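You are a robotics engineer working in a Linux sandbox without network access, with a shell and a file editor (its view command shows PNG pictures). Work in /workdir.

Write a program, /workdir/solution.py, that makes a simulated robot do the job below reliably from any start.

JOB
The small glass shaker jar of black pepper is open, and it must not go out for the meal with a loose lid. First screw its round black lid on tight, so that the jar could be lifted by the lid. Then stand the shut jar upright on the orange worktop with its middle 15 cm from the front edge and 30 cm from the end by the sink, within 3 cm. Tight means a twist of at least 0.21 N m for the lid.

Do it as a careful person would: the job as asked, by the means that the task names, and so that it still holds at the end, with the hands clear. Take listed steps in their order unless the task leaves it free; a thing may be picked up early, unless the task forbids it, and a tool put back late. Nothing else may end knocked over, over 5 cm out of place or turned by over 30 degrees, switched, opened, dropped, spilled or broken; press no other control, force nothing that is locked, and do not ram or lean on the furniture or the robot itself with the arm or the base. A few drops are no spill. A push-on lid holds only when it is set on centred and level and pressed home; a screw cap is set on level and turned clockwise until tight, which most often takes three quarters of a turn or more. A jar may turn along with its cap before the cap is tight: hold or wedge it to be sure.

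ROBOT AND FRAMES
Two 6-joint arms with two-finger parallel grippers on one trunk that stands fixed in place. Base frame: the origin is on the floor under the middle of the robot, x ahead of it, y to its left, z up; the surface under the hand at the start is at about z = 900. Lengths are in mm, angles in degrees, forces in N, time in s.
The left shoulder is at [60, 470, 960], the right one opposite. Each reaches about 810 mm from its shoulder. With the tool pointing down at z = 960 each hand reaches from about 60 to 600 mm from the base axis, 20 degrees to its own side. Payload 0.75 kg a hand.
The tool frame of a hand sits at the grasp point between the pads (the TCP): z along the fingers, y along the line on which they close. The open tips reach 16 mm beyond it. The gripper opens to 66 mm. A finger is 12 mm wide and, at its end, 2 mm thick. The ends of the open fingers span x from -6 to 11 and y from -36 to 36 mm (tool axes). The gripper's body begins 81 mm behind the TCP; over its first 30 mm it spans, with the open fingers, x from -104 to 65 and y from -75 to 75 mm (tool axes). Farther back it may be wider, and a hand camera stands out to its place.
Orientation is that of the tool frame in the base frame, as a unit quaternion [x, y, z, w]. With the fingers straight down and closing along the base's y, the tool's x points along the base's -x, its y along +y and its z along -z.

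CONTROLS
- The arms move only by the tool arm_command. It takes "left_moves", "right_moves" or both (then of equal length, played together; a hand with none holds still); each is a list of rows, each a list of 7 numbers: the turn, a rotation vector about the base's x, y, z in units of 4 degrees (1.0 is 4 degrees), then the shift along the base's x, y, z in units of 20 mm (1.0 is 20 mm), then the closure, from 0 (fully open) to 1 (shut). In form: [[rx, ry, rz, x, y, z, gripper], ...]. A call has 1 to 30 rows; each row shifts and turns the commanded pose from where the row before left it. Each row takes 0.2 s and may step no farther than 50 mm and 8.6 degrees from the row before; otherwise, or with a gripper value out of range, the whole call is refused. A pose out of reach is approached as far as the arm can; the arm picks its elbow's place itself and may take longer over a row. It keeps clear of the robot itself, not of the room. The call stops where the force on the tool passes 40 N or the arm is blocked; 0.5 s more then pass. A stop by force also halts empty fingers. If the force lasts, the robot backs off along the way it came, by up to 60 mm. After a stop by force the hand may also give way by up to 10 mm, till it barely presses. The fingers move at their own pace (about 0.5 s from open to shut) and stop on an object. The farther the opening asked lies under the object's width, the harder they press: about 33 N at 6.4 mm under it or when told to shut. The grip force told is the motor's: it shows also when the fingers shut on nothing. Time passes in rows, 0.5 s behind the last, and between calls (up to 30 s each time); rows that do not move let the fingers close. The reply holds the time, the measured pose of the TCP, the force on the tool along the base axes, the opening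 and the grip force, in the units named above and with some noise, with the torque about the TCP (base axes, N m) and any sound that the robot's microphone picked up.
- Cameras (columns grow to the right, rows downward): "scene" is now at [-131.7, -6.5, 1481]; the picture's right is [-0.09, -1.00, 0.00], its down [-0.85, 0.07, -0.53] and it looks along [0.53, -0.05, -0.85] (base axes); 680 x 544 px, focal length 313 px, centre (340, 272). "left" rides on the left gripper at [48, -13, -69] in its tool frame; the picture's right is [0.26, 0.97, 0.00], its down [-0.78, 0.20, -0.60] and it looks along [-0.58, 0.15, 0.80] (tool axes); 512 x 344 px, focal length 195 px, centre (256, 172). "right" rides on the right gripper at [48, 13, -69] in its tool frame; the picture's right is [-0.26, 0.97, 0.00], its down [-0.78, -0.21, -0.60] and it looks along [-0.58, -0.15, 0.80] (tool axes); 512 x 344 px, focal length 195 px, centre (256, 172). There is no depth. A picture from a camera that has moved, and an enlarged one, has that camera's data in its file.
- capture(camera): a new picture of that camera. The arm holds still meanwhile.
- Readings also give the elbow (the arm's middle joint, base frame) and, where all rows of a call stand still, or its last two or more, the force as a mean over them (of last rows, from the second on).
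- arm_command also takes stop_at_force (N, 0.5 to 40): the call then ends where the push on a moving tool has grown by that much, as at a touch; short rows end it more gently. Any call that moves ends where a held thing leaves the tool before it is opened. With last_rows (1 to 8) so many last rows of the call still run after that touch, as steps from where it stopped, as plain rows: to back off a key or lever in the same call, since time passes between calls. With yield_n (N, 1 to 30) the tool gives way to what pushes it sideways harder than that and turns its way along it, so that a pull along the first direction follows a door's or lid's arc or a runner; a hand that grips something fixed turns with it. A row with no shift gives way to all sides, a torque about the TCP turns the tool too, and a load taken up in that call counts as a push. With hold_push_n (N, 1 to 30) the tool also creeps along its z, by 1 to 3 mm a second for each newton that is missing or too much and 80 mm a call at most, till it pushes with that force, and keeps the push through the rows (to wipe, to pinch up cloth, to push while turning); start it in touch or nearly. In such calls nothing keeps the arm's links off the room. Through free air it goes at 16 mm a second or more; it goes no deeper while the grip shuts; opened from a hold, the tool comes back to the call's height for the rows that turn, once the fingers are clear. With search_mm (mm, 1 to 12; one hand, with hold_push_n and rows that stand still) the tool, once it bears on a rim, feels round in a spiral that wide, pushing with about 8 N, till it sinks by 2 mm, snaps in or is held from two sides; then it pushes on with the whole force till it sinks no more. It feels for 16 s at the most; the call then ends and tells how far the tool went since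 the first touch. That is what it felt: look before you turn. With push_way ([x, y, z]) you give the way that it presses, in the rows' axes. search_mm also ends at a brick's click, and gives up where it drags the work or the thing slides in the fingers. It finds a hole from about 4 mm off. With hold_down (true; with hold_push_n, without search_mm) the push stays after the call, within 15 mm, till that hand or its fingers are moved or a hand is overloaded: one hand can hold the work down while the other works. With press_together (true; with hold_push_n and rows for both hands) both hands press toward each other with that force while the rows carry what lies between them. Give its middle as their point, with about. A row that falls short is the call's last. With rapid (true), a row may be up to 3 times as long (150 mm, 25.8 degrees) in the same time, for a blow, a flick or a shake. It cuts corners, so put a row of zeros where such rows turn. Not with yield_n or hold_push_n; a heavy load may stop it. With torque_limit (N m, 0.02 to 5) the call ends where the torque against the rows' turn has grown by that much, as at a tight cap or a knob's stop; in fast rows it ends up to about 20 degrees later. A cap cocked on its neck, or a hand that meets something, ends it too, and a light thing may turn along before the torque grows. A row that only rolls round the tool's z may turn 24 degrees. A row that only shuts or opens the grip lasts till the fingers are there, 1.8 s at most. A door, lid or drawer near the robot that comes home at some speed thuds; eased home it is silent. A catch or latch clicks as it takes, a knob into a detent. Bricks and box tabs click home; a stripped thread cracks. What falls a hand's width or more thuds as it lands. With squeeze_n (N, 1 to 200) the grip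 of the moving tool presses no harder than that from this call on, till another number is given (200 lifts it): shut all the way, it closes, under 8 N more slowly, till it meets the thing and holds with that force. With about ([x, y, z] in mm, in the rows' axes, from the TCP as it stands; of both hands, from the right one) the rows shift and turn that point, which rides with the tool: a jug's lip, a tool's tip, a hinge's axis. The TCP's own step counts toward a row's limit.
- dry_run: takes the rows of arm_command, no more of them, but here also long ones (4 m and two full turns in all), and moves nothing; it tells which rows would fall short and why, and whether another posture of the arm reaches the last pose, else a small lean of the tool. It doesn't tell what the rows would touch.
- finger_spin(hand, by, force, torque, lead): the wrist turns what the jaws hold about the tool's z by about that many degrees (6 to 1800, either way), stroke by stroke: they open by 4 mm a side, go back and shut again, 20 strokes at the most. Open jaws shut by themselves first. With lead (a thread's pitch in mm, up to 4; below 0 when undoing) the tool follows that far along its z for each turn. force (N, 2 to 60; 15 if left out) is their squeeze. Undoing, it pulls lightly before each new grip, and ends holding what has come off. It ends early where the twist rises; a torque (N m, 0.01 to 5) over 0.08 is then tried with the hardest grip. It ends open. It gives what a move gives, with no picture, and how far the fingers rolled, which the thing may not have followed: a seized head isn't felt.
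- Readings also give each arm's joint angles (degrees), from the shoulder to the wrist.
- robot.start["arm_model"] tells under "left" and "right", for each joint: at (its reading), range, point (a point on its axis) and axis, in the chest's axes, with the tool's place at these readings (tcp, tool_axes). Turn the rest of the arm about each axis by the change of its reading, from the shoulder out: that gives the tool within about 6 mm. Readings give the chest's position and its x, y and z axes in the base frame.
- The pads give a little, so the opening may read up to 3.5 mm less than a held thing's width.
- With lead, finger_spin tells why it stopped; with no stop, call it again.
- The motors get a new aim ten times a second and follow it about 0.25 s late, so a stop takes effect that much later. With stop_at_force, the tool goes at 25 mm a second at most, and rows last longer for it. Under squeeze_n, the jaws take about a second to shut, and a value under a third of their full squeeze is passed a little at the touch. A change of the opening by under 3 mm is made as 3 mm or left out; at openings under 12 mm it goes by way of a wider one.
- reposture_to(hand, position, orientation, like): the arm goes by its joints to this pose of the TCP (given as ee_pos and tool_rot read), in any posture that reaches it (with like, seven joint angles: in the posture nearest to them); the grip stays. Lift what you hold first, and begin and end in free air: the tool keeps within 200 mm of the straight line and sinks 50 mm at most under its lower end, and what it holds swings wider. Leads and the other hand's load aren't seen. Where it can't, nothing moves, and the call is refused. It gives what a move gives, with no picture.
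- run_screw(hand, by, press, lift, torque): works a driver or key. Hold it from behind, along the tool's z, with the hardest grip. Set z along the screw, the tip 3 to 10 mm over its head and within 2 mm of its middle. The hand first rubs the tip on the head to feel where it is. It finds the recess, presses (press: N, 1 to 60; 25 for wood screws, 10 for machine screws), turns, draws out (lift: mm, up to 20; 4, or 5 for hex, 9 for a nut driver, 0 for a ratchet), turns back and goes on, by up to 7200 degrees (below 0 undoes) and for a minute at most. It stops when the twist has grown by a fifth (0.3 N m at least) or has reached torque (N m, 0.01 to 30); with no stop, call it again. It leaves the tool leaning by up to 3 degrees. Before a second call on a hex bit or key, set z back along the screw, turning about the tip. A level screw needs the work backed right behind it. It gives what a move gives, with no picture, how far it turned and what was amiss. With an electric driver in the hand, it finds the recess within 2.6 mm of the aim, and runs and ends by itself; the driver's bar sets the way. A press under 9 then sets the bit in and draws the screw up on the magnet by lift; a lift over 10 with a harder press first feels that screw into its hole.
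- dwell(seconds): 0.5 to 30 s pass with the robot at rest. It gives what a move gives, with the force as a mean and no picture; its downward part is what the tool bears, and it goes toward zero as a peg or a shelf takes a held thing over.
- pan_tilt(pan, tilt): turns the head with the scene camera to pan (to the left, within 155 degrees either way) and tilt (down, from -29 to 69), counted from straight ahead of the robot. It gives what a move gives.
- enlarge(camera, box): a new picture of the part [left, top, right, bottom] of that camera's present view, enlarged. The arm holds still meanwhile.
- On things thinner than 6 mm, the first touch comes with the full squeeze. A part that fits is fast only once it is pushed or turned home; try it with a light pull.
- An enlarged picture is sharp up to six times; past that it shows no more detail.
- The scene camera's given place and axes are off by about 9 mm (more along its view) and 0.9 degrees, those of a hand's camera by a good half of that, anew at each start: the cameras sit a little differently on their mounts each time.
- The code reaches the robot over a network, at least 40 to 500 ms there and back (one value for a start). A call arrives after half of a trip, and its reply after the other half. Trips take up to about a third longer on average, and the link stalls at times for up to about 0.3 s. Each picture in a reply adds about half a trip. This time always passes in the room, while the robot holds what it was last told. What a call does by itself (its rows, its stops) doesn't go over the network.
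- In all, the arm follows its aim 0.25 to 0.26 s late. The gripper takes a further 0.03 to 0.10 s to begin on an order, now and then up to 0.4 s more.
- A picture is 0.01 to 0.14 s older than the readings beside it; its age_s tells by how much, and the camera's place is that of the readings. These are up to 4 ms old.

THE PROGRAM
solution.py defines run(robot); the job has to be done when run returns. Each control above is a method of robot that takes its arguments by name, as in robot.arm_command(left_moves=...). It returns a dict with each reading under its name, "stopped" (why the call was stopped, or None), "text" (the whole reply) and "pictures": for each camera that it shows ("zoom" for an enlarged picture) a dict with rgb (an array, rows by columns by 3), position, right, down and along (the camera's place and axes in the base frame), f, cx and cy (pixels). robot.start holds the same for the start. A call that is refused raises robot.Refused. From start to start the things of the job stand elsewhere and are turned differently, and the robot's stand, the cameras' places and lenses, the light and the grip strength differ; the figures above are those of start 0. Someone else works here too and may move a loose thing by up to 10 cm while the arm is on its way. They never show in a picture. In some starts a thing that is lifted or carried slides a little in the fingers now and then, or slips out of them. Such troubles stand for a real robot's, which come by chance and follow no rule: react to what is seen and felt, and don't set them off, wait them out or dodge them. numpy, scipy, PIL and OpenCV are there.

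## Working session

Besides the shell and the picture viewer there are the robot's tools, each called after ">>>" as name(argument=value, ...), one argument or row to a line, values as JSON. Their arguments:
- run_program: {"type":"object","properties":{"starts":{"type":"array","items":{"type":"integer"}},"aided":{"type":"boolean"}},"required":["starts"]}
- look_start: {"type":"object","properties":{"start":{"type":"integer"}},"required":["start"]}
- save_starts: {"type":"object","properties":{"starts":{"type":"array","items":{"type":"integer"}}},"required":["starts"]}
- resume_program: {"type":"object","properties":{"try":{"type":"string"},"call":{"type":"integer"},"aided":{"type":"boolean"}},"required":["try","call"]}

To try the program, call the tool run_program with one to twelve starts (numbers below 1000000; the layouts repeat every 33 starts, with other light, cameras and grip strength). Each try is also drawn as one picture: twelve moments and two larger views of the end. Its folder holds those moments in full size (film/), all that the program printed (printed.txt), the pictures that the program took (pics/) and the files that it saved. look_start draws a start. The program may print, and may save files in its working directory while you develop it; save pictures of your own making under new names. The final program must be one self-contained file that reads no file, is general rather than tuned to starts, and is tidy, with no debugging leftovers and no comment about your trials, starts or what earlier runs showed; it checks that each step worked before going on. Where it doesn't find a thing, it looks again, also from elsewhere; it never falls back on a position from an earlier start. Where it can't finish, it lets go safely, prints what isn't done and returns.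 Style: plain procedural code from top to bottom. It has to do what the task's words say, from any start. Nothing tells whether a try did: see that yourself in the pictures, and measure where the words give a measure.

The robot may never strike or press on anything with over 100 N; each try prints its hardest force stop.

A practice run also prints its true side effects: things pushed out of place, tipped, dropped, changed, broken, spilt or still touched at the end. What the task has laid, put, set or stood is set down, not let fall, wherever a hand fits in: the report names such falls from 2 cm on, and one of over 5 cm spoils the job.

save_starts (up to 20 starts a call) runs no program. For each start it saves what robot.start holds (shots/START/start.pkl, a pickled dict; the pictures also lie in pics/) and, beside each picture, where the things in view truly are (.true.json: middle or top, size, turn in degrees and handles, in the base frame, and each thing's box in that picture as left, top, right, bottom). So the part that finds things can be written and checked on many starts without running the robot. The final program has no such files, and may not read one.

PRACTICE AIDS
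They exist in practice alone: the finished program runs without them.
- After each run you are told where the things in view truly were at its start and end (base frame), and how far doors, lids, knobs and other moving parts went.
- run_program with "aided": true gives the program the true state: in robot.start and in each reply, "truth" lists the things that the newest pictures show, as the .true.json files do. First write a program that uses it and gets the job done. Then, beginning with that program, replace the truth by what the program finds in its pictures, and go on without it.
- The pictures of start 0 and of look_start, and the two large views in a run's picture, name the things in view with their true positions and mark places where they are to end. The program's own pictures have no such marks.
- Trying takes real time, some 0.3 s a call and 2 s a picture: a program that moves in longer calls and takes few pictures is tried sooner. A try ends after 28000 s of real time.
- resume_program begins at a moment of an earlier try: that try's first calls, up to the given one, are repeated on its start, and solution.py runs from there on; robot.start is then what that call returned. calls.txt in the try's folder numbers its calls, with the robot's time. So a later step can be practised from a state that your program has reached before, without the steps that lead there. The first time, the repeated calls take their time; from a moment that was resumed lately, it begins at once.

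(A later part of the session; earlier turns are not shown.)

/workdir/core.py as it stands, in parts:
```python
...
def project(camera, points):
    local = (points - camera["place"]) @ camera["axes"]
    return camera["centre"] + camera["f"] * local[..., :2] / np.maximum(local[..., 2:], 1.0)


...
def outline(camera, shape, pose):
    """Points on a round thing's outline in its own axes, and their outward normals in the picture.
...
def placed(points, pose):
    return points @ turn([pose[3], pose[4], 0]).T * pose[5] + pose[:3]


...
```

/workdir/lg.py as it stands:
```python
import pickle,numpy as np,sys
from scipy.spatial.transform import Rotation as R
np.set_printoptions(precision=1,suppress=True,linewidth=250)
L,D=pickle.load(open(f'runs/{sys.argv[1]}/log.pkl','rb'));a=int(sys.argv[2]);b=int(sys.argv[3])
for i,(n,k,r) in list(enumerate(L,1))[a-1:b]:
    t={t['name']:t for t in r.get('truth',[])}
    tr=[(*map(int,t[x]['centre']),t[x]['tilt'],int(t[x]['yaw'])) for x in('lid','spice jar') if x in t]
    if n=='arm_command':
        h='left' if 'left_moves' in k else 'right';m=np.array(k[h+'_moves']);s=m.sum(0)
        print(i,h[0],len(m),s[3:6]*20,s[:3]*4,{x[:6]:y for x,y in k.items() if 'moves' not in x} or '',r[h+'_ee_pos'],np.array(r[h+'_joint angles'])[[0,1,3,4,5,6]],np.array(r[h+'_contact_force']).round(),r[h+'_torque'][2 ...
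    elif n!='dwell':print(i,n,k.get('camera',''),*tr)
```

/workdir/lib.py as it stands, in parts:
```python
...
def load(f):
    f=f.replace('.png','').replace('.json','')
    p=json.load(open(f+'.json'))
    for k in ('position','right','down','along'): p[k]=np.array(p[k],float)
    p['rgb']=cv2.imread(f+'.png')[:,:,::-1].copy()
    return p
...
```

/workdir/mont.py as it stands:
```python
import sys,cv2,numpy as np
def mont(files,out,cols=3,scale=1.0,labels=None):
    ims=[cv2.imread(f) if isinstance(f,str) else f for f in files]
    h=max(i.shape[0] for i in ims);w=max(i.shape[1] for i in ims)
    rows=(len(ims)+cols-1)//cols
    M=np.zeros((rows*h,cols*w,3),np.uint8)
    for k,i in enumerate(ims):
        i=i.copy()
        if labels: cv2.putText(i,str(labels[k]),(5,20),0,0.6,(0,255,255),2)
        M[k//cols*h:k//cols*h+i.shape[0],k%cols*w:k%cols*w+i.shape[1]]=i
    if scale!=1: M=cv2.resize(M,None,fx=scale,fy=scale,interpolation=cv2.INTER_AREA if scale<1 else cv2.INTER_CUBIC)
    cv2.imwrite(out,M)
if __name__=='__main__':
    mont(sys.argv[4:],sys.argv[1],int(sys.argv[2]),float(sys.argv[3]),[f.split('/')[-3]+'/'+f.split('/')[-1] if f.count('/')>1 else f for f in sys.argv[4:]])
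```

```bash
cd /workdir && grep -v "^[0-9]* *set_grip" runs/025_start30/notes.txt | awk '$1>=45 && $1<=147' | cut -c1-260; python3 lg.py 025_start30 57 108 | cut -c1-230
```

```text
47    take_lid  [338.6  69.6 900. ] -> 60 
47 >> set_lid_on  [338.6  69.6 900. ] 60
51    take_fix  left -> view251 ([ 351.9   52.7 1055.1] R[ 16.5 -23.6 -49.5] [ 0.5 -0.3 -0.1] [-0.   0.1 -0. ])
52    fit_round [view251 view0] JAR [338.6  69.6 900. ] (4 0 0 0) -> ([338.8  69.8 900.    0.    0.    1. ] 0.80) [0.1 0.2 0. ] 1.000 [(371, 51, 1046, 1, -81), (357, 71, 950, 0, -38)]
52    bare_share [view251 view0] [338.8  69.8 910. ] 13 -> 0.00 
52    fit_round [view251 view0] LID [ 353.7   50.1 1036. ] (3 4 4 0) [-0.1 -0.1] -> ([ 353.9   50.1 1036.5    0.1    0.7    1. ] 0.74) [0.2 0.  0.5] 1.000 [(371, 51, 1046, 1, -81), (357, 71, 950, 0, -38)]
52    fit_round [view251 view0] LID [ 353.7   50.1 1027. ] (3 4 4 0) [-0.1 -0.1] -> ([ 353.9   50.1 1036.5    0.1    0.7    1. ] 0.74) [0.2 0.  9.5] 1.000 [(371, 51, 1046, 1, -81), (357, 71, 950, 0, -38)]
52    fit_round [view251 view0] LID [ 353.7   50.1 1018. ] (3 4 4 0) [-0.1 -0.1] -> ([ 354.2   50.  1030.9   -0.9   -0.4    1. ] 0.13) [ 0.5 -0.2 12.9] 1.000 [(371, 51, 1046, 1, -81), (357, 71, 950, 0, -38)]
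52    check_hold  left LID [view251 view0] R[ 16.4 -23.5 -49.6] -> R[ 16.4 -23.5 -49.6] 
56    take_fix  left -> view191 ([ 335.8   72.9 1030.6] R[ 17.5 -25.1 -48.4] [-0.1  0.2 -0.3] [-0.   0.   0.1])
57    fit_round [view191 view0] JAR [338.8  69.8 900. ] (4 0 0 0) -> ([339.6  69.4 900.    0.    0.    1. ] 0.40) [ 0.8 -0.4  0. ] 1.000 [(356, 71, 1022, 3, -81), (357, 71, 950, 0, -38)]
57    bare_share [view191 view0] [339.6  69.4 910. ] 13 -> 0.00 
57    fit_round [view191 view0] LID [ 338.1   69.8 1012.1] (3 4 4 0) [-2.  -1.2] -> ([ 338.3   69.6 1011.9   -1.9   -0.2    1. ] 0.76) [ 0.2 -0.1 -0.1] 1.000 [(356, 71, 1022, 3, -81), (357, 71, 950, 0, -38)]
57    fit_round [view191 view0] LID [ 338.1   69.8 1003.1] (3 4 4 0) [-2.  -1.2] -> ([ 338.3   69.6 1011.9   -1.9   -0.2    1. ] 0.76) [ 0.2 -0.1  8.9] 1.000 [(356, 71, 1022, 3, -81), (357, 71, 950, 0, -38)]
57    fit_round [view191 view0] LID [338.1  69.8 994.1] (3 4 4 0) [-2.  -1.2] -> ([340.5  71.7 994.8   7.6  -3.6   1. ] 0.37) [2.4 1.9 0.8] 1.000 [(356, 71, 1022, 3, -81), (357, 71, 950, 0, -38)]
57    check_hold  left LID [view191 view0] R[ 16.4 -23.5 -49.6] -> R[ 16.4 -23.5 -49.6] 
107 Letting go and looking again: the lid could not be set on the jar's mouth
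107 >> let_go 
107 >> lay_lid_aside 
110    take_fix  left -> view250 ([ 321.1   99.3 1070.5] R[ 17.2 -24.3 -48.9] [0.4 0.1 0.6] [-0.1 -0.1 -0.1])
111    bare_share [view250 view0] [ 286.2 -140.8  900. ] 35 -> 0.96 
111    bare_share [view250 view0] [ 286.2 -140.8  900. ] 90 -> 0.71 
111    bare_share [view250 view0] [ 286.  -110.8  900. ] 35 -> 0.96 
111    bare_share [view250 view0] [ 286.  -110.8  900. ] 90 -> 0.71 
111    bare_share [view250 view0] [285.7 -80.8 900. ] 35 -> 0.96 
111    bare_share [view250 view0] [285.7 -80.8 900. ] 90 -> 0.67 
111    bare_share [view250 view0] [285.5 -50.8 900. ] 35 -> 0.96 
111    bare_share [view250 view0] [285.5 -50.8 900. ] 90 -> 0.75 
111    bare_share [view250 view0] [285.2 -20.8 900. ] 35 -> 1.00 
111    bare_share [view250 view0] [285.2 -20.8 900. ] 90 -> 0.67 
111    bare_share [view250 view0] [285.    9.2 900. ] 35 -> 0.96 
111    bare_share [view250 view0] [285.    9.2 900. ] 90 -> 0.67 
111    bare_share [view250 view0] [284.7  39.2 900. ] 35 -> 1.00 
111    bare_share [view250 view0] [284.7  39.2 900. ] 90 -> 0.71 
111    bare_share [view250 view0] [284.5  69.2 900. ] 35 -> 0.96 
111    bare_share [view250 view0] [284.5  69.2 900. ] 90 -> 0.62 
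111    bare_share [view250 view0] [284.2  99.2 900. ] 35 -> 0.96 
111    bare_share [view250 view0] [284.2  99.2 900. ] 90 -> 0.62 
111    bare_share [view250 view0] [284.  129.2 900. ] 35 -> 1.00 
111    bare_share [view250 view0] [284.  129.2 900. ] 90 -> 0.71 
111    bare_share [view250 view0] [283.7 159.2 900. ] 35 -> 0.96 
111    bare_share [view250 view0] [283.7 159.2 900. ] 90 -> 0.67 
111    bare_share [view250 view0] [283.5 189.2 900. ] 35 -> 0.96 
111    bare_share [view250 view0] [283.5 189.2 900. ] 90 -> 0.67 
111    bare_share [view250 view0] [283.2 219.2 900. ] 35 -> 1.00 
111    bare_share [view250 view0] [283.2 219.2 900. ] 90 -> 0.67 
111    bare_share [view250 view0] [282.9 249.2 900. ] 35 -> 0.96 
111    bare_share [view250 view0] [282.9 249.2 900. ] 90 -> 0.67 
111    bare_share [view250 view0] [282.7 279.2 900. ] 35 -> 0.96 
111    bare_share [view250 view0] [282.7 279.2 900. ] 90 -> 0.67 
111    bare_share [view250 view0] [282.4 309.2 900. ] 35 -> 0.96 
111    bare_share [view250 view0] [282.4 309.2 900. ] 90 -> 0.67 
111    bare_share [view250 view0] [282.2 339.2 900. ] 35 -> 0.96 
111    bare_share [view250 view0] [282.2 339.2 900. ] 90 -> 0.67 
111    bare_share [view250 view0] [281.9 369.2 900. ] 35 -> 0.96 
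111    bare_share [view250 view0] [281.9 369.2 900. ] 90 -> 0.67 
111    bare_share [view250 view0] [281.7 399.2 900. ] 35 -> 0.96 
111    bare_share [view250 view0] [281.7 399.2 900. ] 90 -> 0.67 
111    bare_share [view250 view0] [ 316.  -110.6  900. ] 35 -> 1.00 
111    bare_share [view250 view0] [ 316.  -110.6  900. ] 90 -> 0.92 
111    bare_share [view250 view0] [315.7 -80.6 900. ] 35 -> 1.00 
111    bare_share [view250 view0] [315.7 -80.6 900. ] 90 -> 0.92 
111    bare_share [view250 view0] [315.5 -50.6 900. ] 35 -> 1.00 
111    bare_share [view250 view0] [315.5 -50.6 900. ] 90 -> 0.92 
111    bare_share [view250 view0] [315.2 -20.6 900. ] 35 -> 1.00 
111    bare_share [view250 view0] [315.2 -20.6 900. ] 90 -> 0.88 
111    bare_share [view250 view0] [315.    9.4 900. ] 35 -> 1.00 
111    bare_share [view250 view0] [315.    9.4 900. ] 90 -> 0.88 
111    bare_share [view250 view0] [314.7  39.4 900. ] 35 -> 0.92 
111    bare_share [view250 view0] [314.7  39.4 900. ] 90 -> 0.79 
111    bare_share [view250 view0] [314.5  69.4 900. ] 35 -> 0.75 
111    bare_share [view250 view0] [314.5  69.4 900. ] 90 -> 0.79 
111    bare_share [view250 view0] [314.2  99.4 900. ] 35 -> 0.92 
111    bare_share [view250 view0] [314.2  99.4 900. ] 90 -> 0.83 
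111    bare_share [view250 view0] [314.  129.4 900. ] 35 -> 1.00 
111    bare_share [view250 view0] [314.  129.4 900. ] 90 -> 0.79 
111    bare_share [view250 view0] [313.7 159.4 900. ] 35 -> 1.00 
111    bare_share [view250 view0] [313.7 159.4 900. ] 90 -> 0.88 
111    bare_share [view250 view0] [313.4 189.4 900. ] 35 -> 1.00 
111    bare_share [view250 view0] [313.4 189.4 900. ] 90 -> 0.92 
111    bare_share [view250 view0] [313.2 219.4 900. ] 35 -> 1.00 
111    bare_share [view250 view0] [313.2 219.4 900. ] 90 -> 0.92 
111    bare_share [view250 view0] [312.9 249.4 900. ] 35 -> 1.00 
111    bare_share [view250 view0] [312.9 249.4 900. ] 90 -> 0.92 
111    bare_share [view250 view0] [312.7 279.4 900. ] 35 -> 1.00 
111    bare_share [view250 view0] [312.7 279.4 900. ] 90 -> 0.92 
111    bare_share [view250 view0] [312.4 309.4 900. ] 35 -> 1.00 
111    bare_share [view250 view0] [312.4 309.4 900. ] 90 -> 0.92 
111    bare_share [view250 view0] [312.2 339.4 900. ] 35 -> 1.00 
111    bare_share [view250 view0] [312.2 339.4 900. ] 90 -> 0.92 
111    bare_share [view250 view0] [311.9 369.4 900. ] 35 -> 1.00 
111    bare_share [view250 view0] [311.9 369.4 900. ] 90 -> 0.92 
111    bare_share [view250 view0] [311.7 399.4 900. ] 35 -> 1.00 
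111    bare_share [view250 view0] [311.7 399.4 900. ] 90 -> 0.88 
111    bare_share [view250 view0] [ 346.  -110.3  900. ] 35 -> 1.00 
111    bare_share [view250 view0] [ 346.  -110.3  900. ] 90 -> 1.00 
111    bare_share [view250 view0] [345.7 -80.3 900. ] 35 -> 1.00 
111    bare_share [view250 view0] [345.7 -80.3 900. ] 90 -> 1.00 
111    bare_share [view250 view0] [345.5 -50.3 900. ] 35 -> 1.00 
111    bare_share [view250 view0] [345.5 -50.3 900. ] 90 -> 1.00 
111    bare_share [view250 view0] [345.2 -20.3 900. ] 35 -> 1.00 
111    bare_share [view250 view0] [345.2 -20.3 900. ] 90 -> 0.92 
111    bare_share [view250 view0] [345.    9.7 900. ] 35 -> 1.00 
111    bare_share [view250 view0] [345.    9.7 900. ] 90 -> 0.92 
111    bare_share [view250 view0] [344.7  39.7 900. ] 35 -> 0.71 
111    bare_share [view250 view0] [344.7  39.7 900. ] 90 -> 0.88 
111    bare_share [view250 view0] [344.5  69.7 900. ] 35 -> 0.38 
111    bare_share [view250 view0] [344.5  69.7 900. ] 90 -> 0.92 
111    bare_share [view250 view0] [344.2  99.7 900. ] 35 -> 0.62 
111    bare_share [view250 view0] [344.2  99.7 900. ] 90 -> 0.88 
111    bare_share [view250 view0] [343.9 129.7 900. ] 35 -> 1.00 
111    bare_share [view250 view0] [343.9 129.7 900. ] 90 -> 0.92 
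111    bare_share [view250 view0] [343.7 159.7 900. ] 35 -> 1.00 
111    bare_share [view250 view0] [343.7 159.7 900. ] 90 -> 0.92 
111    bare_share [view250 view0] [343.4 189.7 900. ] 35 -> 1.00 
111    bare_share [view250 view0] [343.4 189.7 900. ] 90 -> 1.00 
111    bare_share [view250 view0] [343.2 219.7 900. ] 35 -> 1.00 
111    bare_share [view250 view0] [343.2 219.7 900. ] 90 -> 1.00 
111    bare_share [view250 view0] [342.9 249.7 900. ] 35 -> 1.00 
111    bare_share [view250 view0] [342.9 249.7 900. ] 90 -> 1.00 
111    bare_share [view250 view0] [342.7 279.7 900. ] 35 -> 1.00 
111    bare_share [view250 view0] [342.7 279.7 900. ] 90 -> 1.00 
111    bare_share [view250 view0] [342.4 309.7 900. ] 35 -> 1.00 
111    bare_share [view250 view0] [342.4 309.7 900. ] 90 -> 1.00 
111    bare_share [view250 view0] [342.2 339.7 900. ] 35 -> 1.00 
111    bare_share [view250 view0] [342.2 339.7 900. ] 90 -> 1.00 
111    bare_share [view250 view0] [341.9 369.7 900. ] 35 -> 1.00 
111    bare_share [view250 view0] [341.9 369.7 900. ] 90 -> 1.00 
111    bare_share [view250 view0] [341.7 399.7 900. ] 35 -> 1.00 
111    bare_share [view250 view0] [341.7 399.7 900. ] 90 -> 1.00 
111    bare_share [view250 view0] [375.7 -80.1 900. ] 35 -> 1.00 
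111    bare_share [view250 view0] [375.7 -80.1 900. ] 90 -> 1.00 
111    bare_share [view250 view0] [375.5 -50.1 900. ] 35 -> 1.00 
111    bare_share [view250 view0] [375.5 -50.1 900. ] 90 -> 1.00 
111    bare_share [view250 view0] [375.2 -20.1 900. ] 35 -> 1.00 
111    bare_share [view250 view0] [375.2 -20.1 900. ] 90 -> 0.92 
111    bare_share [view250 view0] [375.    9.9 900. ] 35 -> 1.00 
111    bare_share [view250 view0] [375.    9.9 900. ] 90 -> 0.83 
111    bare_share [view250 view0] [374.7  39.9 900. ] 35 -> 0.67 
111    bare_share [view250 view0] [374.7  39.9 900. ] 90 -> 0.83 
111    bare_share [view250 view0] [374.5  69.9 900. ] 35 -> 0.54 
111    bare_share [view250 view0] [374.5  69.9 900. ] 90 -> 0.96 
111    bare_share [view250 view0] [374.2  99.9 900. ] 35 -> 0.62 
111    bare_share [view250 view0] [374.2  99.9 900. ] 90 -> 0.79 
111    bare_share [view250 view0] [373.9 129.9 900. ] 35 -> 0.96 
111    bare_share [view250 view0] [373.9 129.9 900. ] 90 -> 0.83 
111    bare_share [view250 view0] [373.7 159.9 900. ] 35 -> 1.00 
111    bare_share [view250 view0] [373.7 159.9 900. ] 90 -> 0.88 
111    bare_share [view250 view0] [373.4 189.9 900. ] 35 -> 1.00 
111    bare_share [view250 view0] [373.4 189.9 900. ] 90 -> 0.96 
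111    bare_share [view250 view0] [373.2 219.9 900. ] 35 -> 1.00 
111    bare_share [view250 view0] [373.2 219.9 900. ] 90 -> 1.00 
111    bare_share [view250 view0] [372.9 249.9 900. ] 35 -> 1.00 
111    bare_share [view250 view0] [372.9 249.9 900. ] 90 -> 0.96 
111    bare_share [view250 view0] [372.7 279.9 900. ] 35 -> 1.00 
111    bare_share [view250 view0] [372.7 279.9 900. ] 90 -> 1.00 
111    bare_share [view250 view0] [372.4 309.9 900. ] 35 -> 1.00 
111    bare_share [view250 view0] [372.4 309.9 900. ] 90 -> 1.00 
111    bare_share [view250 view0] [372.2 339.9 900. ] 35 -> 1.00 
111    bare_share [view250 view0] [372.2 339.9 900. ] 90 -> 1.00 
111    bare_share [view250 view0] [371.9 369.9 900. ] 35 -> 1.00 
111    bare_share [view250 view0] [371.9 369.9 900. ] 90 -> 1.00 
111    bare_share [view250 view0] [371.7 399.9 900. ] 35 -> 1.00 
111    bare_share [view250 view0] [371.7 399.9 900. ] 90 -> 1.00 
111    bare_share [view250 view0] [405.7 -79.8 900. ] 35 -> 1.00 
111    bare_share [view250 view0] [405.7 -79.8 900. ] 90 -> 1.00 
111    bare_share [view250 view0] [405.5 -49.8 900. ] 35 -> 1.00 
111    bare_share [view250 view0] [405.5 -49.8 900. ] 90 -> 1.00 
111    bare_share [view250 view0] [405.2 -19.8 900. ] 35 -> 1.00 
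111    bare_share [view250 view0] [405.2 -19.8 900. ] 90 -> 0.92 
111    bare_share [view250 view0] [405.   10.2 900. ] 35 -> 1.00 
111    bare_share [view250 view0] [405.   10.2 900. ] 90 -> 0.96 
111    bare_share [view250 view0] [404.7  40.2 900. ] 35 -> 0.83 
111    bare_share [view250 view0] [404.7  40.2 900. ] 90 -> 0.88 
111    bare_share [view250 view0] [404.4  70.2 900. ] 35 -> 0.92 
111    bare_share [view250 view0] [404.4  70.2 900. ] 90 -> 0.88 
111    bare_share [view250 view0] [404.2 100.2 900. ] 35 -> 1.00 
111    bare_share [view250 view0] [404.2 100.2 900. ] 90 -> 0.88 
111    bare_share [view250 view0] [403.9 130.2 900. ] 35 -> 0.96 
111    bare_share [view250 view0] [403.9 130.2 900. ] 90 -> 0.79 
111    bare_share [view250 view0] [403.7 160.2 900. ] 35 -> 1.00 
111    bare_share [view250 view0] [403.7 160.2 900. ] 90 -> 0.83 
111    bare_share [view250 view0] [403.4 190.2 900. ] 35 -> 1.00 
111    bare_share [view250 view0] [403.4 190.2 900. ] 90 -> 0.92 
111    bare_share [view250 view0] [403.2 220.2 900. ] 35 -> 1.00 
111    bare_share [view250 view0] [403.2 220.2 900. ] 90 -> 0.92 
111    bare_share [view250 view0] [402.9 250.2 900. ] 35 -> 1.00 
111    bare_share [view250 view0] [402.9 250.2 900. ] 90 -> 0.96 
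111    bare_share [view250 view0] [402.7 280.2 900. ] 35 -> 1.00 
111    bare_share [view250 view0] [402.7 280.2 900. ] 90 -> 1.00 
111    bare_share [view250 view0] [402.4 310.2 900. ] 35 -> 1.00 
111    bare_share [view250 view0] [402.4 310.2 900. ] 90 -> 0.96 
111    bare_share [view250 view0] [402.2 340.2 900. ] 35 -> 1.00 
111    bare_share [view250 view0] [402.2 340.2 900. ] 90 -> 1.00 
111    bare_share [view250 view0] [401.9 370.2 900. ] 35 -> 1.00 
111    bare_share [view250 view0] [401.9 370.2 900. ] 90 -> 1.00 
111    bare_share [view250 view0] [401.7 400.2 900. ] 35 -> 1.00 
111    bare_share [view250 view0] [401.7 400.2 900. ] 90 -> 1.00 
114    lay_lid_aside  -> None 
124    touch_down  left -> None [345.4 183.7 899.7]
131    let_go  -> None 
131 >> find  jar [JAR SHUT] 0.45
133    fit_round [view0] JAR [341.1  69.8 900. ] (5 0 0 0.00) -> ([338.7  69.6 900.    0.    0.    1. ] 0.80) [-2.5 -0.1  0. ] 1.000 [(365, 186, 909, 0, -80), (357, 71, 950, 0, -38)]
133    fit_round [view0] SHUT [341.1  69.8 900. ] (5 0 0 0.00) -> ([339.4  69.4 900.    0.    0.    1. ] 0.32) [-1.7 -0.3  0. ] 1.000 [(365, 186, 909, 0, -80), (357, 71, 950, 0, -38)]
133    find  jar [JAR SHUT] 0.45 -> [338.7  69.6 900.    0.    0.    1. ] 
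134    fit_round [view0] LID [338.7  69.6 991. ] (0.70 6 6 0) -> ([338.8  69.2 980.5   5.5   2.    1. ] 0.43) [  0.1  -0.4 -10.5] 1.000 [(365, 186, 909, 0, -80), (357, 71, 950, 0, -38)]
134    lid_sits [view0] [338.7  69.6 900. ] -> False 
134 >> take_lid  [338.7  69.6 900. ]
134 >> find  lid [LID] 0.70
136    fit_round [view0] LID [347.1 183.8 900. ] (5 0 0 0.00) -> ([345.6 184.5 900.    0.    0.    1. ] 0.98) [-1.6  0.7  0. ] 1.000 [(365, 186, 909, 0, -80), (357, 71, 950, 0, -38)]
136    find  lid [LID] 0.70 -> [345.6 184.5 900.    0.    0.    1. ] 
136    plan_lid_grasp [345.6 184.5 900. ] [338.7  69.6 900. ] -> (80 0) 
139    take_fix  left -> view425 ([ 337.5  202.2 1072.3] R[  5.9  -5.8 -56.7] [ 1.  -1.3 -0.2] [-0.  -0.  -0.3])
140    fit_round [view425 view0] LID [345.6 184.5 900. ] (4 0 0 0) -> ([345.6 184.5 900.    0.    0.    1. ] 0.96) [ 0.1 -0.   0. ] 1.000 [(365, 186, 909, 0, -80), (357, 71, 950, 0, -38)]
140    bare_share [view425 view0] [345.6 184.5 910. ] 13 -> 0.00 
141    bare_share [view425 view0 view0] [338.7  69.6 910. ] 13 -> 0.00 
144    take_fix  left -> view236 ([340.7 190.6 960. ] R[  7.3  -7.  -56.4] [ 0.  -0.7 -0.6] [ 0.   0.  -0.1])
145    fit_round [view236 view0] LID [345.6 184.5 900. ] (4 0 0 0) -> ([345.6 184.6 900.    0.    0.    1. ] 0.98) [-0.1  0.1  0. ] 1.000 [(365, 186, 909, 0, -80), (357, 71, 950, 0, -38)]
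145    bare_share [view236 view0] [345.6 184.6 910. ] 13 -> 0.00 
146    bare_share [view236 view0 view0] [338.7  69.6 910. ] 13 -> 0.58 
146 Letting go and looking again: the jar is no longer where it was
146 >> let_go 
57 enlarge scene (356, 71, 1022, 3, -81) (357, 71, 950, 0, -38)
58 l 1 [ 0.2  0.3 -7. ] [0.9 0.6 0. ]  [351.4, 72.5, 1032.1] [53.6  5.7 94.5  0.7 46.9 -3.4] [ 2. -2. -2.] -0.03 37.4 (355, 72, 1021, 2, -81) (357, 71, 950, 0, -38) 
59 l 1 [ 2.  -0.6 -1.2] [-0.2 -0.1  0.1]  [352.1, 72.6, 1032.2] [53.6  5.7 94.5  0.5 46.8 -3.1] [ 3. -4.  4.] 0.0 37.4 (356, 72, 1021, 3, -81) (357, 71, 950, 0, -38) 
60 l 1 [ 0.3 -0.5 -1.8] [ 0.1  0.1 -0. ]  [352.5, 72.1, 1032.1] [53.5  5.7 94.6  0.5 46.4 -3. ] [-0. -1. -0.] 0.01 37.4 (356, 71, 1021, 3, -81) (357, 71, 950, 0, -38) 
61 l 1 [-0.6  0.6 -2.4] [ 0.5  0.3 -0. ]  [352.5, 72.2, 1032.0] [53.5  5.7 94.6  0.5 46.4 -3.1] [ 2. -3.  3.] 0.02 37.4 (356, 72, 1021, 3, -81) (357, 71, 950, 0, -38) 
62 l 1 [-0.1 -0.2 -1.8] [ 0.2  0.1 -0. ]  [351.7, 72.2, 1031.2] [53.5  5.7 94.7  0.7 46.4 -3.3] [ 0. -3.  3.] 0.03 37.4 (355, 72, 1020, 3, -81) (357, 71, 950, 0, -38) 
63 l 1 [ 1.1 -0.8 -1.2] [-0.1 -0.1  0. ]  [351.7, 72.3, 1030.9] [53.5  5.7 94.8  0.8 46.4 -3.3] [-1.  0.  4.] 0.04 37.4 (355, 72, 1020, 3, -81) (357, 71, 950, 0, -38) 
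64 l 1 [ 0.6 -0.2  0.3] [-0.1 -0.1  0. ]  [352.0, 72.6, 1030.8] [53.5  5.7 94.8  0.8 46.5 -3.4] [-5.  4. -1.] 0.04 37.4 (356, 72, 1020, 3, -81) (357, 71, 950, 0, -38) 
65 l 1 [ 0.4 -0.4  0.3] [-0.1 -0.1  0. ]  [352.4, 71.7, 1030.7] [53.4  5.7 94.8  1.  46.2 -3.5] [ 0. -3.  6.] -0.01 37.4 (356, 71, 1020, 3, -81) (357, 71, 950, 0, -38) 
66 l 1 [-0.4  0.9 -0.7] [0.3 0.2 0. ]  [353.5, 72.8, 1030.7] [53.4  5.8 94.8  0.4 46.2 -2.9] [ 2. -2.  5.] -0.04 37.4 (357, 72, 1020, 3, -81) (357, 71, 950, 0, -38) 
67 l 1 [-2.4 -1.8  0. ] [-0.  -0.  -0.4]  [351.5, 71.1, 1030.6] [53.8  5.8 94.8  0.3 46.2 -2.7] [ 1. -0.  4.] 0.02 37.4 (355, 71, 1019, 3, -81) (357, 71, 950, 0, -38) 
68 l 1 [ 2.3  1.8 -0.1] [0.  0.  0.3]  [352.1, 72.0, 1030.0] [53.5  5.8 94.9  0.8 46.1 -3.2] [-1.  1.  1.] 0.04 37.4 (356, 71, 1019, 3, -81) (357, 71, 950, 0, -38) 
69 l 1 [ 0.8 -0.7  0.7] [-0.3 -0.2  0. ]  [352.2, 72.0, 1029.5] [53.5  5.8 94.9  0.8 46.2 -3.2] [-5.  5. -1.] 0.05 37.4 (356, 71, 1019, 3, -81) (357, 71, 950, 0, -38) 
70 l 1 [ 0.2 -0.   0.1] [-0. -0.  0.]  [352.4, 72.0, 1029.4] [53.5  5.8 94.9  0.8 46.1 -3.3] [-1.  1.  2.] 0.02 37.4 (356, 71, 1019, 3, -81) (357, 71, 950, 0, -38) 
71 l 1 [ 0.1 -0.   0. ] [-0. -0.  0.]  [352.4, 72.0, 1029.3] [53.5  5.8 94.9  0.8 46.1 -3.3] [-4.  6.  0.] 0.02 37.4 (356, 71, 1019, 3, -81) (357, 71, 950, 0, -38) 
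72 l 1 [ 0.1 -0.   0. ] [-0. -0.  0.]  [352.5, 72.0, 1029.3] [53.5  5.8 94.9  0.8 46.2 -3.3] [-3.  2.  1.] 0.02 37.4 (356, 71, 1019, 3, -81) (357, 71, 950, 0, -38) 
73 l 1 [ 0. -0.  0.] [-0. -0. -0.]  [352.5, 72.1, 1029.2] [53.5  5.9 94.9  0.8 46.2 -3.3] [-3.  2.  0.] 0.01 37.4 (356, 71, 1018, 3, -81) (357, 71, 950, 0, -38) 
74 l 1 [-0.  -0.1  0. ] [-0. -0. -0.]  [352.7, 72.2, 1029.0] [53.4  5.9 94.8  0.8 46.2 -3.4] [-7.  7. -3.] 0.04 37.4 (357, 72, 1018, 3, -81) (357, 71, 950, 0, -38) 
75 l 1 [-0.1 -0.2  0. ] [-0. -0. -0.]  [352.8, 72.2, 1029.0] [53.4  5.9 94.8  0.8 46.2 -3.4] [-4.  5. -1.] 0.04 37.4 (357, 72, 1018, 3, -81) (357, 71, 950, 0, -38) 
76 l 1 [-0.2 -0.2  0. ] [-0. -0. -0.]  [353.0, 72.0, 1028.2] [53.4  6.  94.8  0.8 46.2 -3.4] [-7.  9. -3.] 0.04 37.4 (357, 72, 1017, 3, -81) (357, 71, 950, 0, -38) 
77 l 1 [-0.9  0.6 -0.7] [ 0.3  0.2 -0. ]  [353.1, 71.9, 1028.1] [53.4  6.  94.8  0.8 46.2 -3.4] [ 2. -3.  5.] 0.01 37.4 (357, 71, 1017, 3, -81) (357, 71, 950, 0, -38) 
78 l 1 [-0.4 -0.  -0.2] [ 0.1  0.  -0. ]  [352.8, 72.4, 1027.7] [53.4  6.  94.9  0.8 46.2 -3.4] [ 4. -4.  5.] 0.0 37.4 (357, 72, 1017, 2, -81) (357, 71, 950, 0, -38) 
79 l 1 [-1.3 -2.3  0.7] [-0.3 -0.2 -0.3]  [351.8, 71.6, 1027.3] [53.6  6.  94.9  0.5 46.2 -3. ] [-5.  7. -3.] 0.0 37.4 (356, 71, 1016, 2, -81) (357, 71, 950, 0, -38) 
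80 l 1 [2.1 1.4 0.1] [-0.  -0.   0.3]  [351.7, 71.4, 1027.4] [53.7  6.  94.9  0.4 46.2 -2.9] [-8. 10. -4.] 0.01 37.4 (356, 71, 1016, 2, -81) (357, 71, 950, 0, -38) 
81 l 1 [0.5 0.3 0. ] [-0.  -0.   0.1]  [351.8, 71.3, 1027.5] [53.7  6.1 94.9  0.5 46.2 -3. ] [-6.  6. -3.] -0.01 37.4 (356, 71, 1017, 2, -81) (357, 71, 950, 0, -38) 
82 l 1 [ 0.5  0.4 -0. ] [0.  0.  0.1]  [352.6, 71.6, 1027.9] [53.5  6.1 94.8  0.6 46.2 -3.2] [-7.  9. -4.] 0.02 37.4 (356, 71, 1017, 2, -81) (357, 71, 950, 0, -38) 
83 l 1 [-0.6  0.9 -0.7] [0.3 0.2 0. ]  [352.7, 71.6, 1028.0] [53.5  6.1 94.8  0.6 46.2 -3.2] [-4.  4. -1.] 0.04 37.4 (356, 71, 1017, 2, -81) (357, 71, 950, 0, -38) 
84 l 1 [-0.1  0.2 -0.1] [ 0.1  0.  -0. ]  [353.3, 72.1, 1027.7] [53.4  6.1 94.8  0.7 46.2 -3.4] [ 1. -4.  5.] 0.03 37.4 (357, 72, 1017, 2, -81) (357, 71, 950, 0, -38) 
85 l 1 [-2.2 -1.4 -0.1] [ 0.1  0.  -0.3]  [353.2, 72.1, 1027.5] [53.4  6.1 94.8  0.6 46.2 -3.3] [ 4. -3.  4.] 0.01 37.4 (357, 72, 1016, 2, -81) (357, 71, 950, 0, -38) 
86 l 1 [-0.5 -0.2 -0.1] [ 0.   0.  -0.1]  [352.1, 72.1, 1026.8] [53.6  6.1 95.   0.5 46.2 -3.1] [ 5. -6.  5.] -0.07 37.4 (356, 71, 1016, 2, -81) (357, 71, 950, 0, -38) 
87 l 1 [ 0.8 -0.9  0.8] [-0.3 -0.2  0. ]  [351.9, 72.2, 1026.4] [53.6  6.1 95.   0.5 46.1 -3. ] [-2.  5. -2.] 0.02 37.4 (356, 71, 1015, 2, -81) (357, 71, 950, 0, -38) 
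88 l 1 [ 0.4 -0.2  0.3] [-0.1 -0.1  0. ]  [351.7, 71.9, 1026.5] [53.7  6.1 95.   0.4 46.1 -2.9] [-5.  9. -4.] 0.01 37.4 (355, 71, 1015, 2, -81) (357, 71, 950, 0, -38) 
89 l 1 [2.2 1.2 0.2] [-0.1 -0.1  0.3]  [353.1, 70.7, 1027.8] [53.6  6.1 95.   0.5 45.6 -3.1] [ 2. -6.  6.] 0.0 37.4 (357, 70, 1017, 3, -81) (357, 71, 950, 0, -38) 
90 l 1 [-1.   1.5 -1.2] [0.5 0.4 0. ]  [353.2, 71.9, 1027.0] [53.4  6.1 95.   1.  45.9 -3.6] [-2.  2. -1.] 0.02 37.4 (357, 71, 1016, 3, -81) (357, 71, 950, 0, -38) 
91 l 1 [-2.1 -1.2 -0.2] [ 0.1  0.1 -0.3]  [353.3, 72.3, 1026.8] [53.3  6.1 95.   0.8 46.  -3.6] [-0.  2.  0.] -0.01 37.4 (357, 72, 1016, 2, -81) (357, 71, 950, 0, -38) 
92 l 1 [-0.5 -0.3 -0.1] [ 0.   0.  -0.1]  [352.4, 71.8, 1026.4] [53.5  6.1 95.   0.6 46.  -3.3] [3. 0. 1.] -0.01 37.4 (356, 71, 1015, 2, -81) (357, 71, 950, 0, -38) 
93 l 1 [0. 0. 0.] [-0. -0.  0.]  [352.3, 71.8, 1026.2] [53.5  6.1 95.   0.6 46.  -3.3] [ 2. -0.  0.] -0.01 37.4 (356, 71, 1015, 2, -81) (357, 71, 950, 0, -38) 
94 l 1 [0.1 0.  0. ] [-0. -0.  0.]  [352.1, 72.0, 1026.0] [53.5  6.1 95.   0.6 46.1 -3.3] [-3.  6. -2.] -0.02 37.4 (356, 72, 1015, 2, -81) (357, 71, 950, 0, -38) 
95 l 1 [ 0.8 -0.8  0.7] [-0.3 -0.2  0. ]  [352.0, 71.9, 1026.0] [53.5  6.1 95.   0.7 46.1 -3.3] [-3.  4. -2.] 0.02 37.4 (356, 71, 1015, 2, -81) (357, 71, 950, 0, -38) 
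96 l 1 [ 0.4 -0.   0.1] [-0.1 -0.   0. ]  [352.1, 71.9, 1026.1] [53.5  6.1 95.   0.7 46.1 -3.3] [-5.  8. -5.] -0.03 37.4 (356, 71, 1015, 2, -81) (357, 71, 950, 0, -38) 
97 l 1 [ 0.3 -0.   0.1] [-0. -0.  0.]  [352.1, 71.8, 1026.2] [53.5  6.1 95.   0.7 46.1 -3.3] [-5.  7. -4.] 0.01 37.4 (356, 71, 1015, 2, -81) (357, 71, 950, 0, -38) 
98 l 1 [0.3 0.1 0.1] [-0. -0.  0.]  [352.2, 71.7, 1026.3] [53.5  6.1 94.9  0.7 46.1 -3.3] [-5.  7. -3.] 0.02 37.4 (356, 71, 1015, 2, -81) (357, 71, 950, 0, -38) 
99 l 1 [0.2 0.1 0. ] [-0. -0.  0.]  [352.2, 71.7, 1026.4] [53.5  6.1 94.9  0.7 46.1 -3.3] [-4.  6. -3.] 0.01 37.4 (356, 71, 1016, 2, -81) (357, 71, 950, 0, -38) 
100 l 1 [0.2 0.1 0. ] [-0. -0.  0.]  [352.4, 71.4, 1026.9] [53.5  6.2 94.8  0.7 46.1 -3.3] [-8. 10. -5.] 0.01 37.4 (356, 71, 1016, 2, -81) (357, 71, 950, 0, -38) 
101 l 1 [-0.4  1.  -0.7] [0.3 0.2 0. ]  [352.6, 71.4, 1027.1] [53.5  6.2 94.8  0.7 46.1 -3.3] [-2.  1.  1.] 0.02 37.4 (356, 71, 1016, 2, -81) (357, 71, 950, 0, -38) 
102 l 1 [-0.   0.3 -0.2] [0.1 0.1 0. ]  [352.6, 71.4, 1027.0] [53.5  6.2 94.8  0.7 46.1 -3.3] [ 2. -3.  3.] 0.02 37.4 (356, 71, 1016, 2, -81) (357, 71, 950, 0, -38) 
103 l 1 [-0.   0.3 -0.2] [0.1 0.1 0. ]  [352.6, 71.4, 1026.8] [53.5  6.2 94.8  0.7 46.1 -3.3] [ 0. -2.  4.] 0.01 37.4 (356, 71, 1016, 2, -81) (357, 71, 950, 0, -38) 
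104 l 1 [-0.   0.3 -0.2] [0.1 0.1 0. ]  [352.8, 72.0, 1026.6] [53.5  6.2 94.9  0.7 46.2 -3.4] [-2.  3. -1.] 0.04 37.4 (357, 71, 1016, 2, -81) (357, 71, 950, 0, -38) 
105 l 1 [-0.2 -0.1 -0. ] [ 0.  0. -0.]  [352.8, 72.1, 1026.5] [53.4  6.2 94.9  0.7 46.2 -3.4] [-1.  2. -0.] 0.03 37.4 (357, 72, 1016, 2, -81) (357, 71, 950, 0, -38) 
106 l 1 [-0.2 -0.2  0. ] [-0. -0. -0.]  [352.8, 72.1, 1026.4] [53.4  6.2 94.9  0.7 46.2 -3.4] [-1.  3.  0.] 0.01 37.4 (357, 72, 1015, 2, -81) (357, 71, 950, 0, -38) 
107 l 1 [-0.2 -0.2  0. ] [-0. -0. -0.]  [352.8, 72.4, 1026.2] [53.4  6.2 94.8  0.6 46.3 -3.4] [-5.  5. -4.] 0.01 37.4 (357, 72, 1015, 2, -81) (357, 71, 950, 0, -38) 
108 l 6 [-16.   29.2  61.4] [-0.9 -0.8  0.5]  [337.8, 98.5, 1071.9] [53.  -0.3 94.   0.6 54.1 -3.3] [-0. -1. -8.] -0.03 37.4 (341, 98, 1061, 2, -81) (357, 71, 950, 0, -38) 
```

```bash
cd /workdir && grep -v "^[0-9]* *set_grip" runs/025_start9/notes.txt | awk '$1>=22 && $1<=63' | cut -c1-260; ls runs/025_start9/pics | grep png | head -40 | tr '\n' ' '
```

```text
22    fit_round [view0] LID [384.7  22.6 900. ] (5 0 0 0.03) -> ([381.9  22.9 900.    0.    0.    1. ] 0.97) [-2.8  0.3  0. ] 1.016 [(380, 32, 909, 0, -90), (471, 139, 950, 0, 70)]
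22    find  lid [LID] 0.70 -> [381.9  22.9 900.    0.    0.    1. ] 
22    survey  -> None 
22 GOAL [ 443.9 -149.6  900. ] [57.3 -0.9  0. ]
22 >> find  jar [JAR SHUT] 0.45
24    fit_round [view0] JAR [475.4 128.7 900. ] (5 0 0 0.00) -> ([465.8 127.8 900.    0.    0.    1. ] 0.77) [-9.7 -0.8  0. ] 1.000 [(380, 32, 909, 0, -90), (471, 139, 950, 0, 70)]
24    fit_round [view0] SHUT [475.4 128.7 900. ] (5 0 0 0.00) -> ([467.2 128.  900.    0.    0.    1. ] 0.29) [-8.2 -0.7  0. ] 1.000 [(380, 32, 909, 0, -90), (471, 139, 950, 0, 70)]
24    find  jar [JAR SHUT] 0.45 -> [465.8 127.8 900.    0.    0.    1. ] 
25    fit_round [view0] LID [465.8 127.8 991. ] (0.70 6 6 0) -> ([465.9 128.3 980.7   9.6  -0.3   1. ] 0.47) [  0.1   0.5 -10.3] 1.000 [(380, 32, 909, 0, -90), (471, 139, 950, 0, 70)]
25    lid_sits [view0] [465.8 127.8 900. ] -> False 
25 >> take_lid  [465.8 127.8 900. ]
25 >> find  lid [LID] 0.70
27    fit_round [view0] LID [376.4  23.7 900. ] (5 0 0 0.00) -> ([374.1  22.7 900.    0.    0.    1. ] 0.98) [-2.3 -1.   0. ] 1.000 [(380, 32, 909, 0, -90), (471, 139, 950, 0, 70)]
27    find  lid [LID] 0.70 -> [374.1  22.7 900.    0.    0.    1. ] 
27    plan_lid_grasp [374.1  22.7 900. ] [465.8 127.8 900. ] -> (70 0) 
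30    take_fix  left -> view560 ([ 375.7  222.6 1067.7] R[  0.3   0.8 -57.3] [  0.9 -10.1  -1.8] [ 1.3 -0.6  0.3])
33    take_fix  left -> view480 ([ 359.7   41.5 1067.4] R[ 10.9 -16.1 -53.9] [-0.7 -1.3  1.2] [-0.3  0.  -0.2])
34    fit_round [view480 view0] LID [374.1  22.7 900. ] (4 0 0 0) -> ([374.2  22.8 900.    0.    0.    1. ] 0.97) [0.1 0.1 0. ] 1.000 [(380, 32, 909, 0, -90), (471, 139, 950, 0, 70)]
34    bare_share [view480 view0] [374.2  22.8 910. ] 13 -> 0.00 
35    bare_share [view480 view0 view0] [465.8 127.8 910. ] 13 -> 0.00 
39    take_fix  left -> view283 ([362.4  36.6 960.4] R[ 11.  -16.1 -53.9] [-0.2 -1.2  0.2] [-0.1  0.2 -0.2])
40    fit_round [view283 view0] LID [374.2  22.8 900. ] (4 0 0 0) -> ([374.3  22.8 900.    0.    0.    1. ] 1.00) [ 0.1 -0.   0. ] 1.000 [(380, 32, 909, 0, -90), (471, 139, 950, 0, 70)]
40    bare_share [view283 view0] [374.3  22.8 910. ] 13 -> 0.04 
41    bare_share [view283 view0 view0] [465.8 127.8 910. ] 13 -> 0.00 
52    take_lid  [465.8 127.8 900. ] -> 70 
52 >> set_lid_on  [465.8 127.8 900. ] 70
56    take_fix  left -> view250 ([ 485.9  110.9 1050. ] R[ 14.5 -12.2 -54.1] [-0.5  0.3 -1.3] [0.1 0.1 0. ])
57    fit_round [view250 view0] JAR [465.8 127.8 900. ] (4 0 0 0) -> ([466.3 128.1 900.    0.    0.    1. ] 0.73) [0.5 0.3 0. ] 1.000 [(491, 122, 1037, 1, -75), (471, 139, 950, 0, 70)]
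57    bare_share [view250 view0] [466.3 128.1 910. ] 13 -> 0.00 
57    fit_round [view250 view0] LID [ 485.8  111.  1027.1] (3 4 4 0) [0.5 0.5] -> ([ 486.3  110.5 1027.5    0.8    0.7    1. ] 0.81) [ 0.6 -0.4  0.3] 1.000 [(491, 122, 1037, 1, -75), (471, 139, 950, 0, 70)]
57    fit_round [view250 view0] LID [ 485.8  111.  1018.1] (3 4 4 0) [0.5 0.5] -> ([ 486.3  110.5 1027.5    0.8    0.7    1. ] 0.81) [ 0.6 -0.4  9.3] 1.000 [(491, 122, 1037, 1, -75), (471, 139, 950, 0, 70)]
57    fit_round [view250 view0] LID [ 485.8  111.  1009.1] (3 4 4 0) [0.5 0.5] -> ([ 486.   112.6 1016.6    8.1    0.1    1. ] 0.19) [0.2 1.7 7.5] 1.000 [(491, 122, 1037, 1, -75), (471, 139, 950, 0, 70)]
57    check_hold  left LID [view250 view0] R[ 15.  -12.6 -53.8] -> R[ 15.  -12.6 -53.8] 
61    take_fix  left -> view223 ([ 465.2  130.4 1035.7] R[ 16.8 -14.  -53. ] [-0.1  0.2 -0.4] [ 0.  0. -0.])
62    fit_round [view223 view0] JAR [466.3 128.1 900. ] (4 0 0 0) -> ([467.4 128.2 900.    0.    0.    1. ] 0.47) [1.1 0.1 0. ] 1.000 [(470, 140, 1023, 2, -75), (471, 139, 950, 0, 70)]
62    bare_share [view223 view0] [467.4 128.2 910. ] 13 -> 0.29 
62 Letting go and looking again: the jar is no longer where it was
62 >> let_go 
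62 >> lay_lid_aside 
000_left.png 000_right.png 000_scene.png 006_scene.png 007_zoom.png 008_zoom.png 009_zoom.png 010_zoom.png 011_zoom.png 012_zoom.png 013_zoom.png 017_left.png 022_right.png 024_scene.png 025_zoom.png 026_scene.png 027_zoom.png 028_zoom.png 029_scene.png 030_zoom.png 033_left.png 037_left.png 038_zoom.png 039_zoom.png 044_left.png 045_zoom.png 046_zoom.png 064_left.png 065_zoom.png 070_left.png 071_zoom.png 074_left.png 075_scene.png 100_scene.png 101_zoom.png 102_zoom.png 103_scene.png 104_zoom.png 107_left.png 108_zoom.png 
```

```bash
cd /workdir && cat > dump.py <<'E'
from lib import *
from core import *
import core,sys
def dumps(run):
    L,D=pickle.load(open(f'runs/{run}/log.pkl','rb'))
    out=[]
    for k,v in D.items():
        if len(v)==3: out.append((k[0],[dict(c,rgb=cv2.imdecode(c['rgb'],1)) for c in v[0]],v[1],v[2]))
    return L,out
def drawn(cam,sh,p,pts=None):
    im=cam['rgb'][:,:,::-1].copy()
    if pts is None:pts=placed(outline(cam,sh,p)[0],p)
    for u in project(cam,pts):cv2.circle(im,tuple(np.clip(u,-5000,5000).astype(int)),1,(0,255,0),-1)
    return im
if __name__=='__main__':
    ims=[];lab=[]
    for a in sys.argv[1:]:
        run,n=a.split(':');L,D=dumps(run)
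        for n in n.split(','):
            n,_,j=n.partition('.')
            k,cams,args,res=[d for d in D if d[0]==int(n)][int(j or 0)]
            for c in cams:ims.append(drawn(c,args[0],res[0]));lab.append(f'{run}:{n}')
    mont(ims,'v/a.png',min(len(ims),3 if len(ims)!=4 else 2),0.9 if len(ims)<7 else 0.7,lab)
E
python3 dump.py 025_start9:62 025_start30:145
```

```text
(no output)
```

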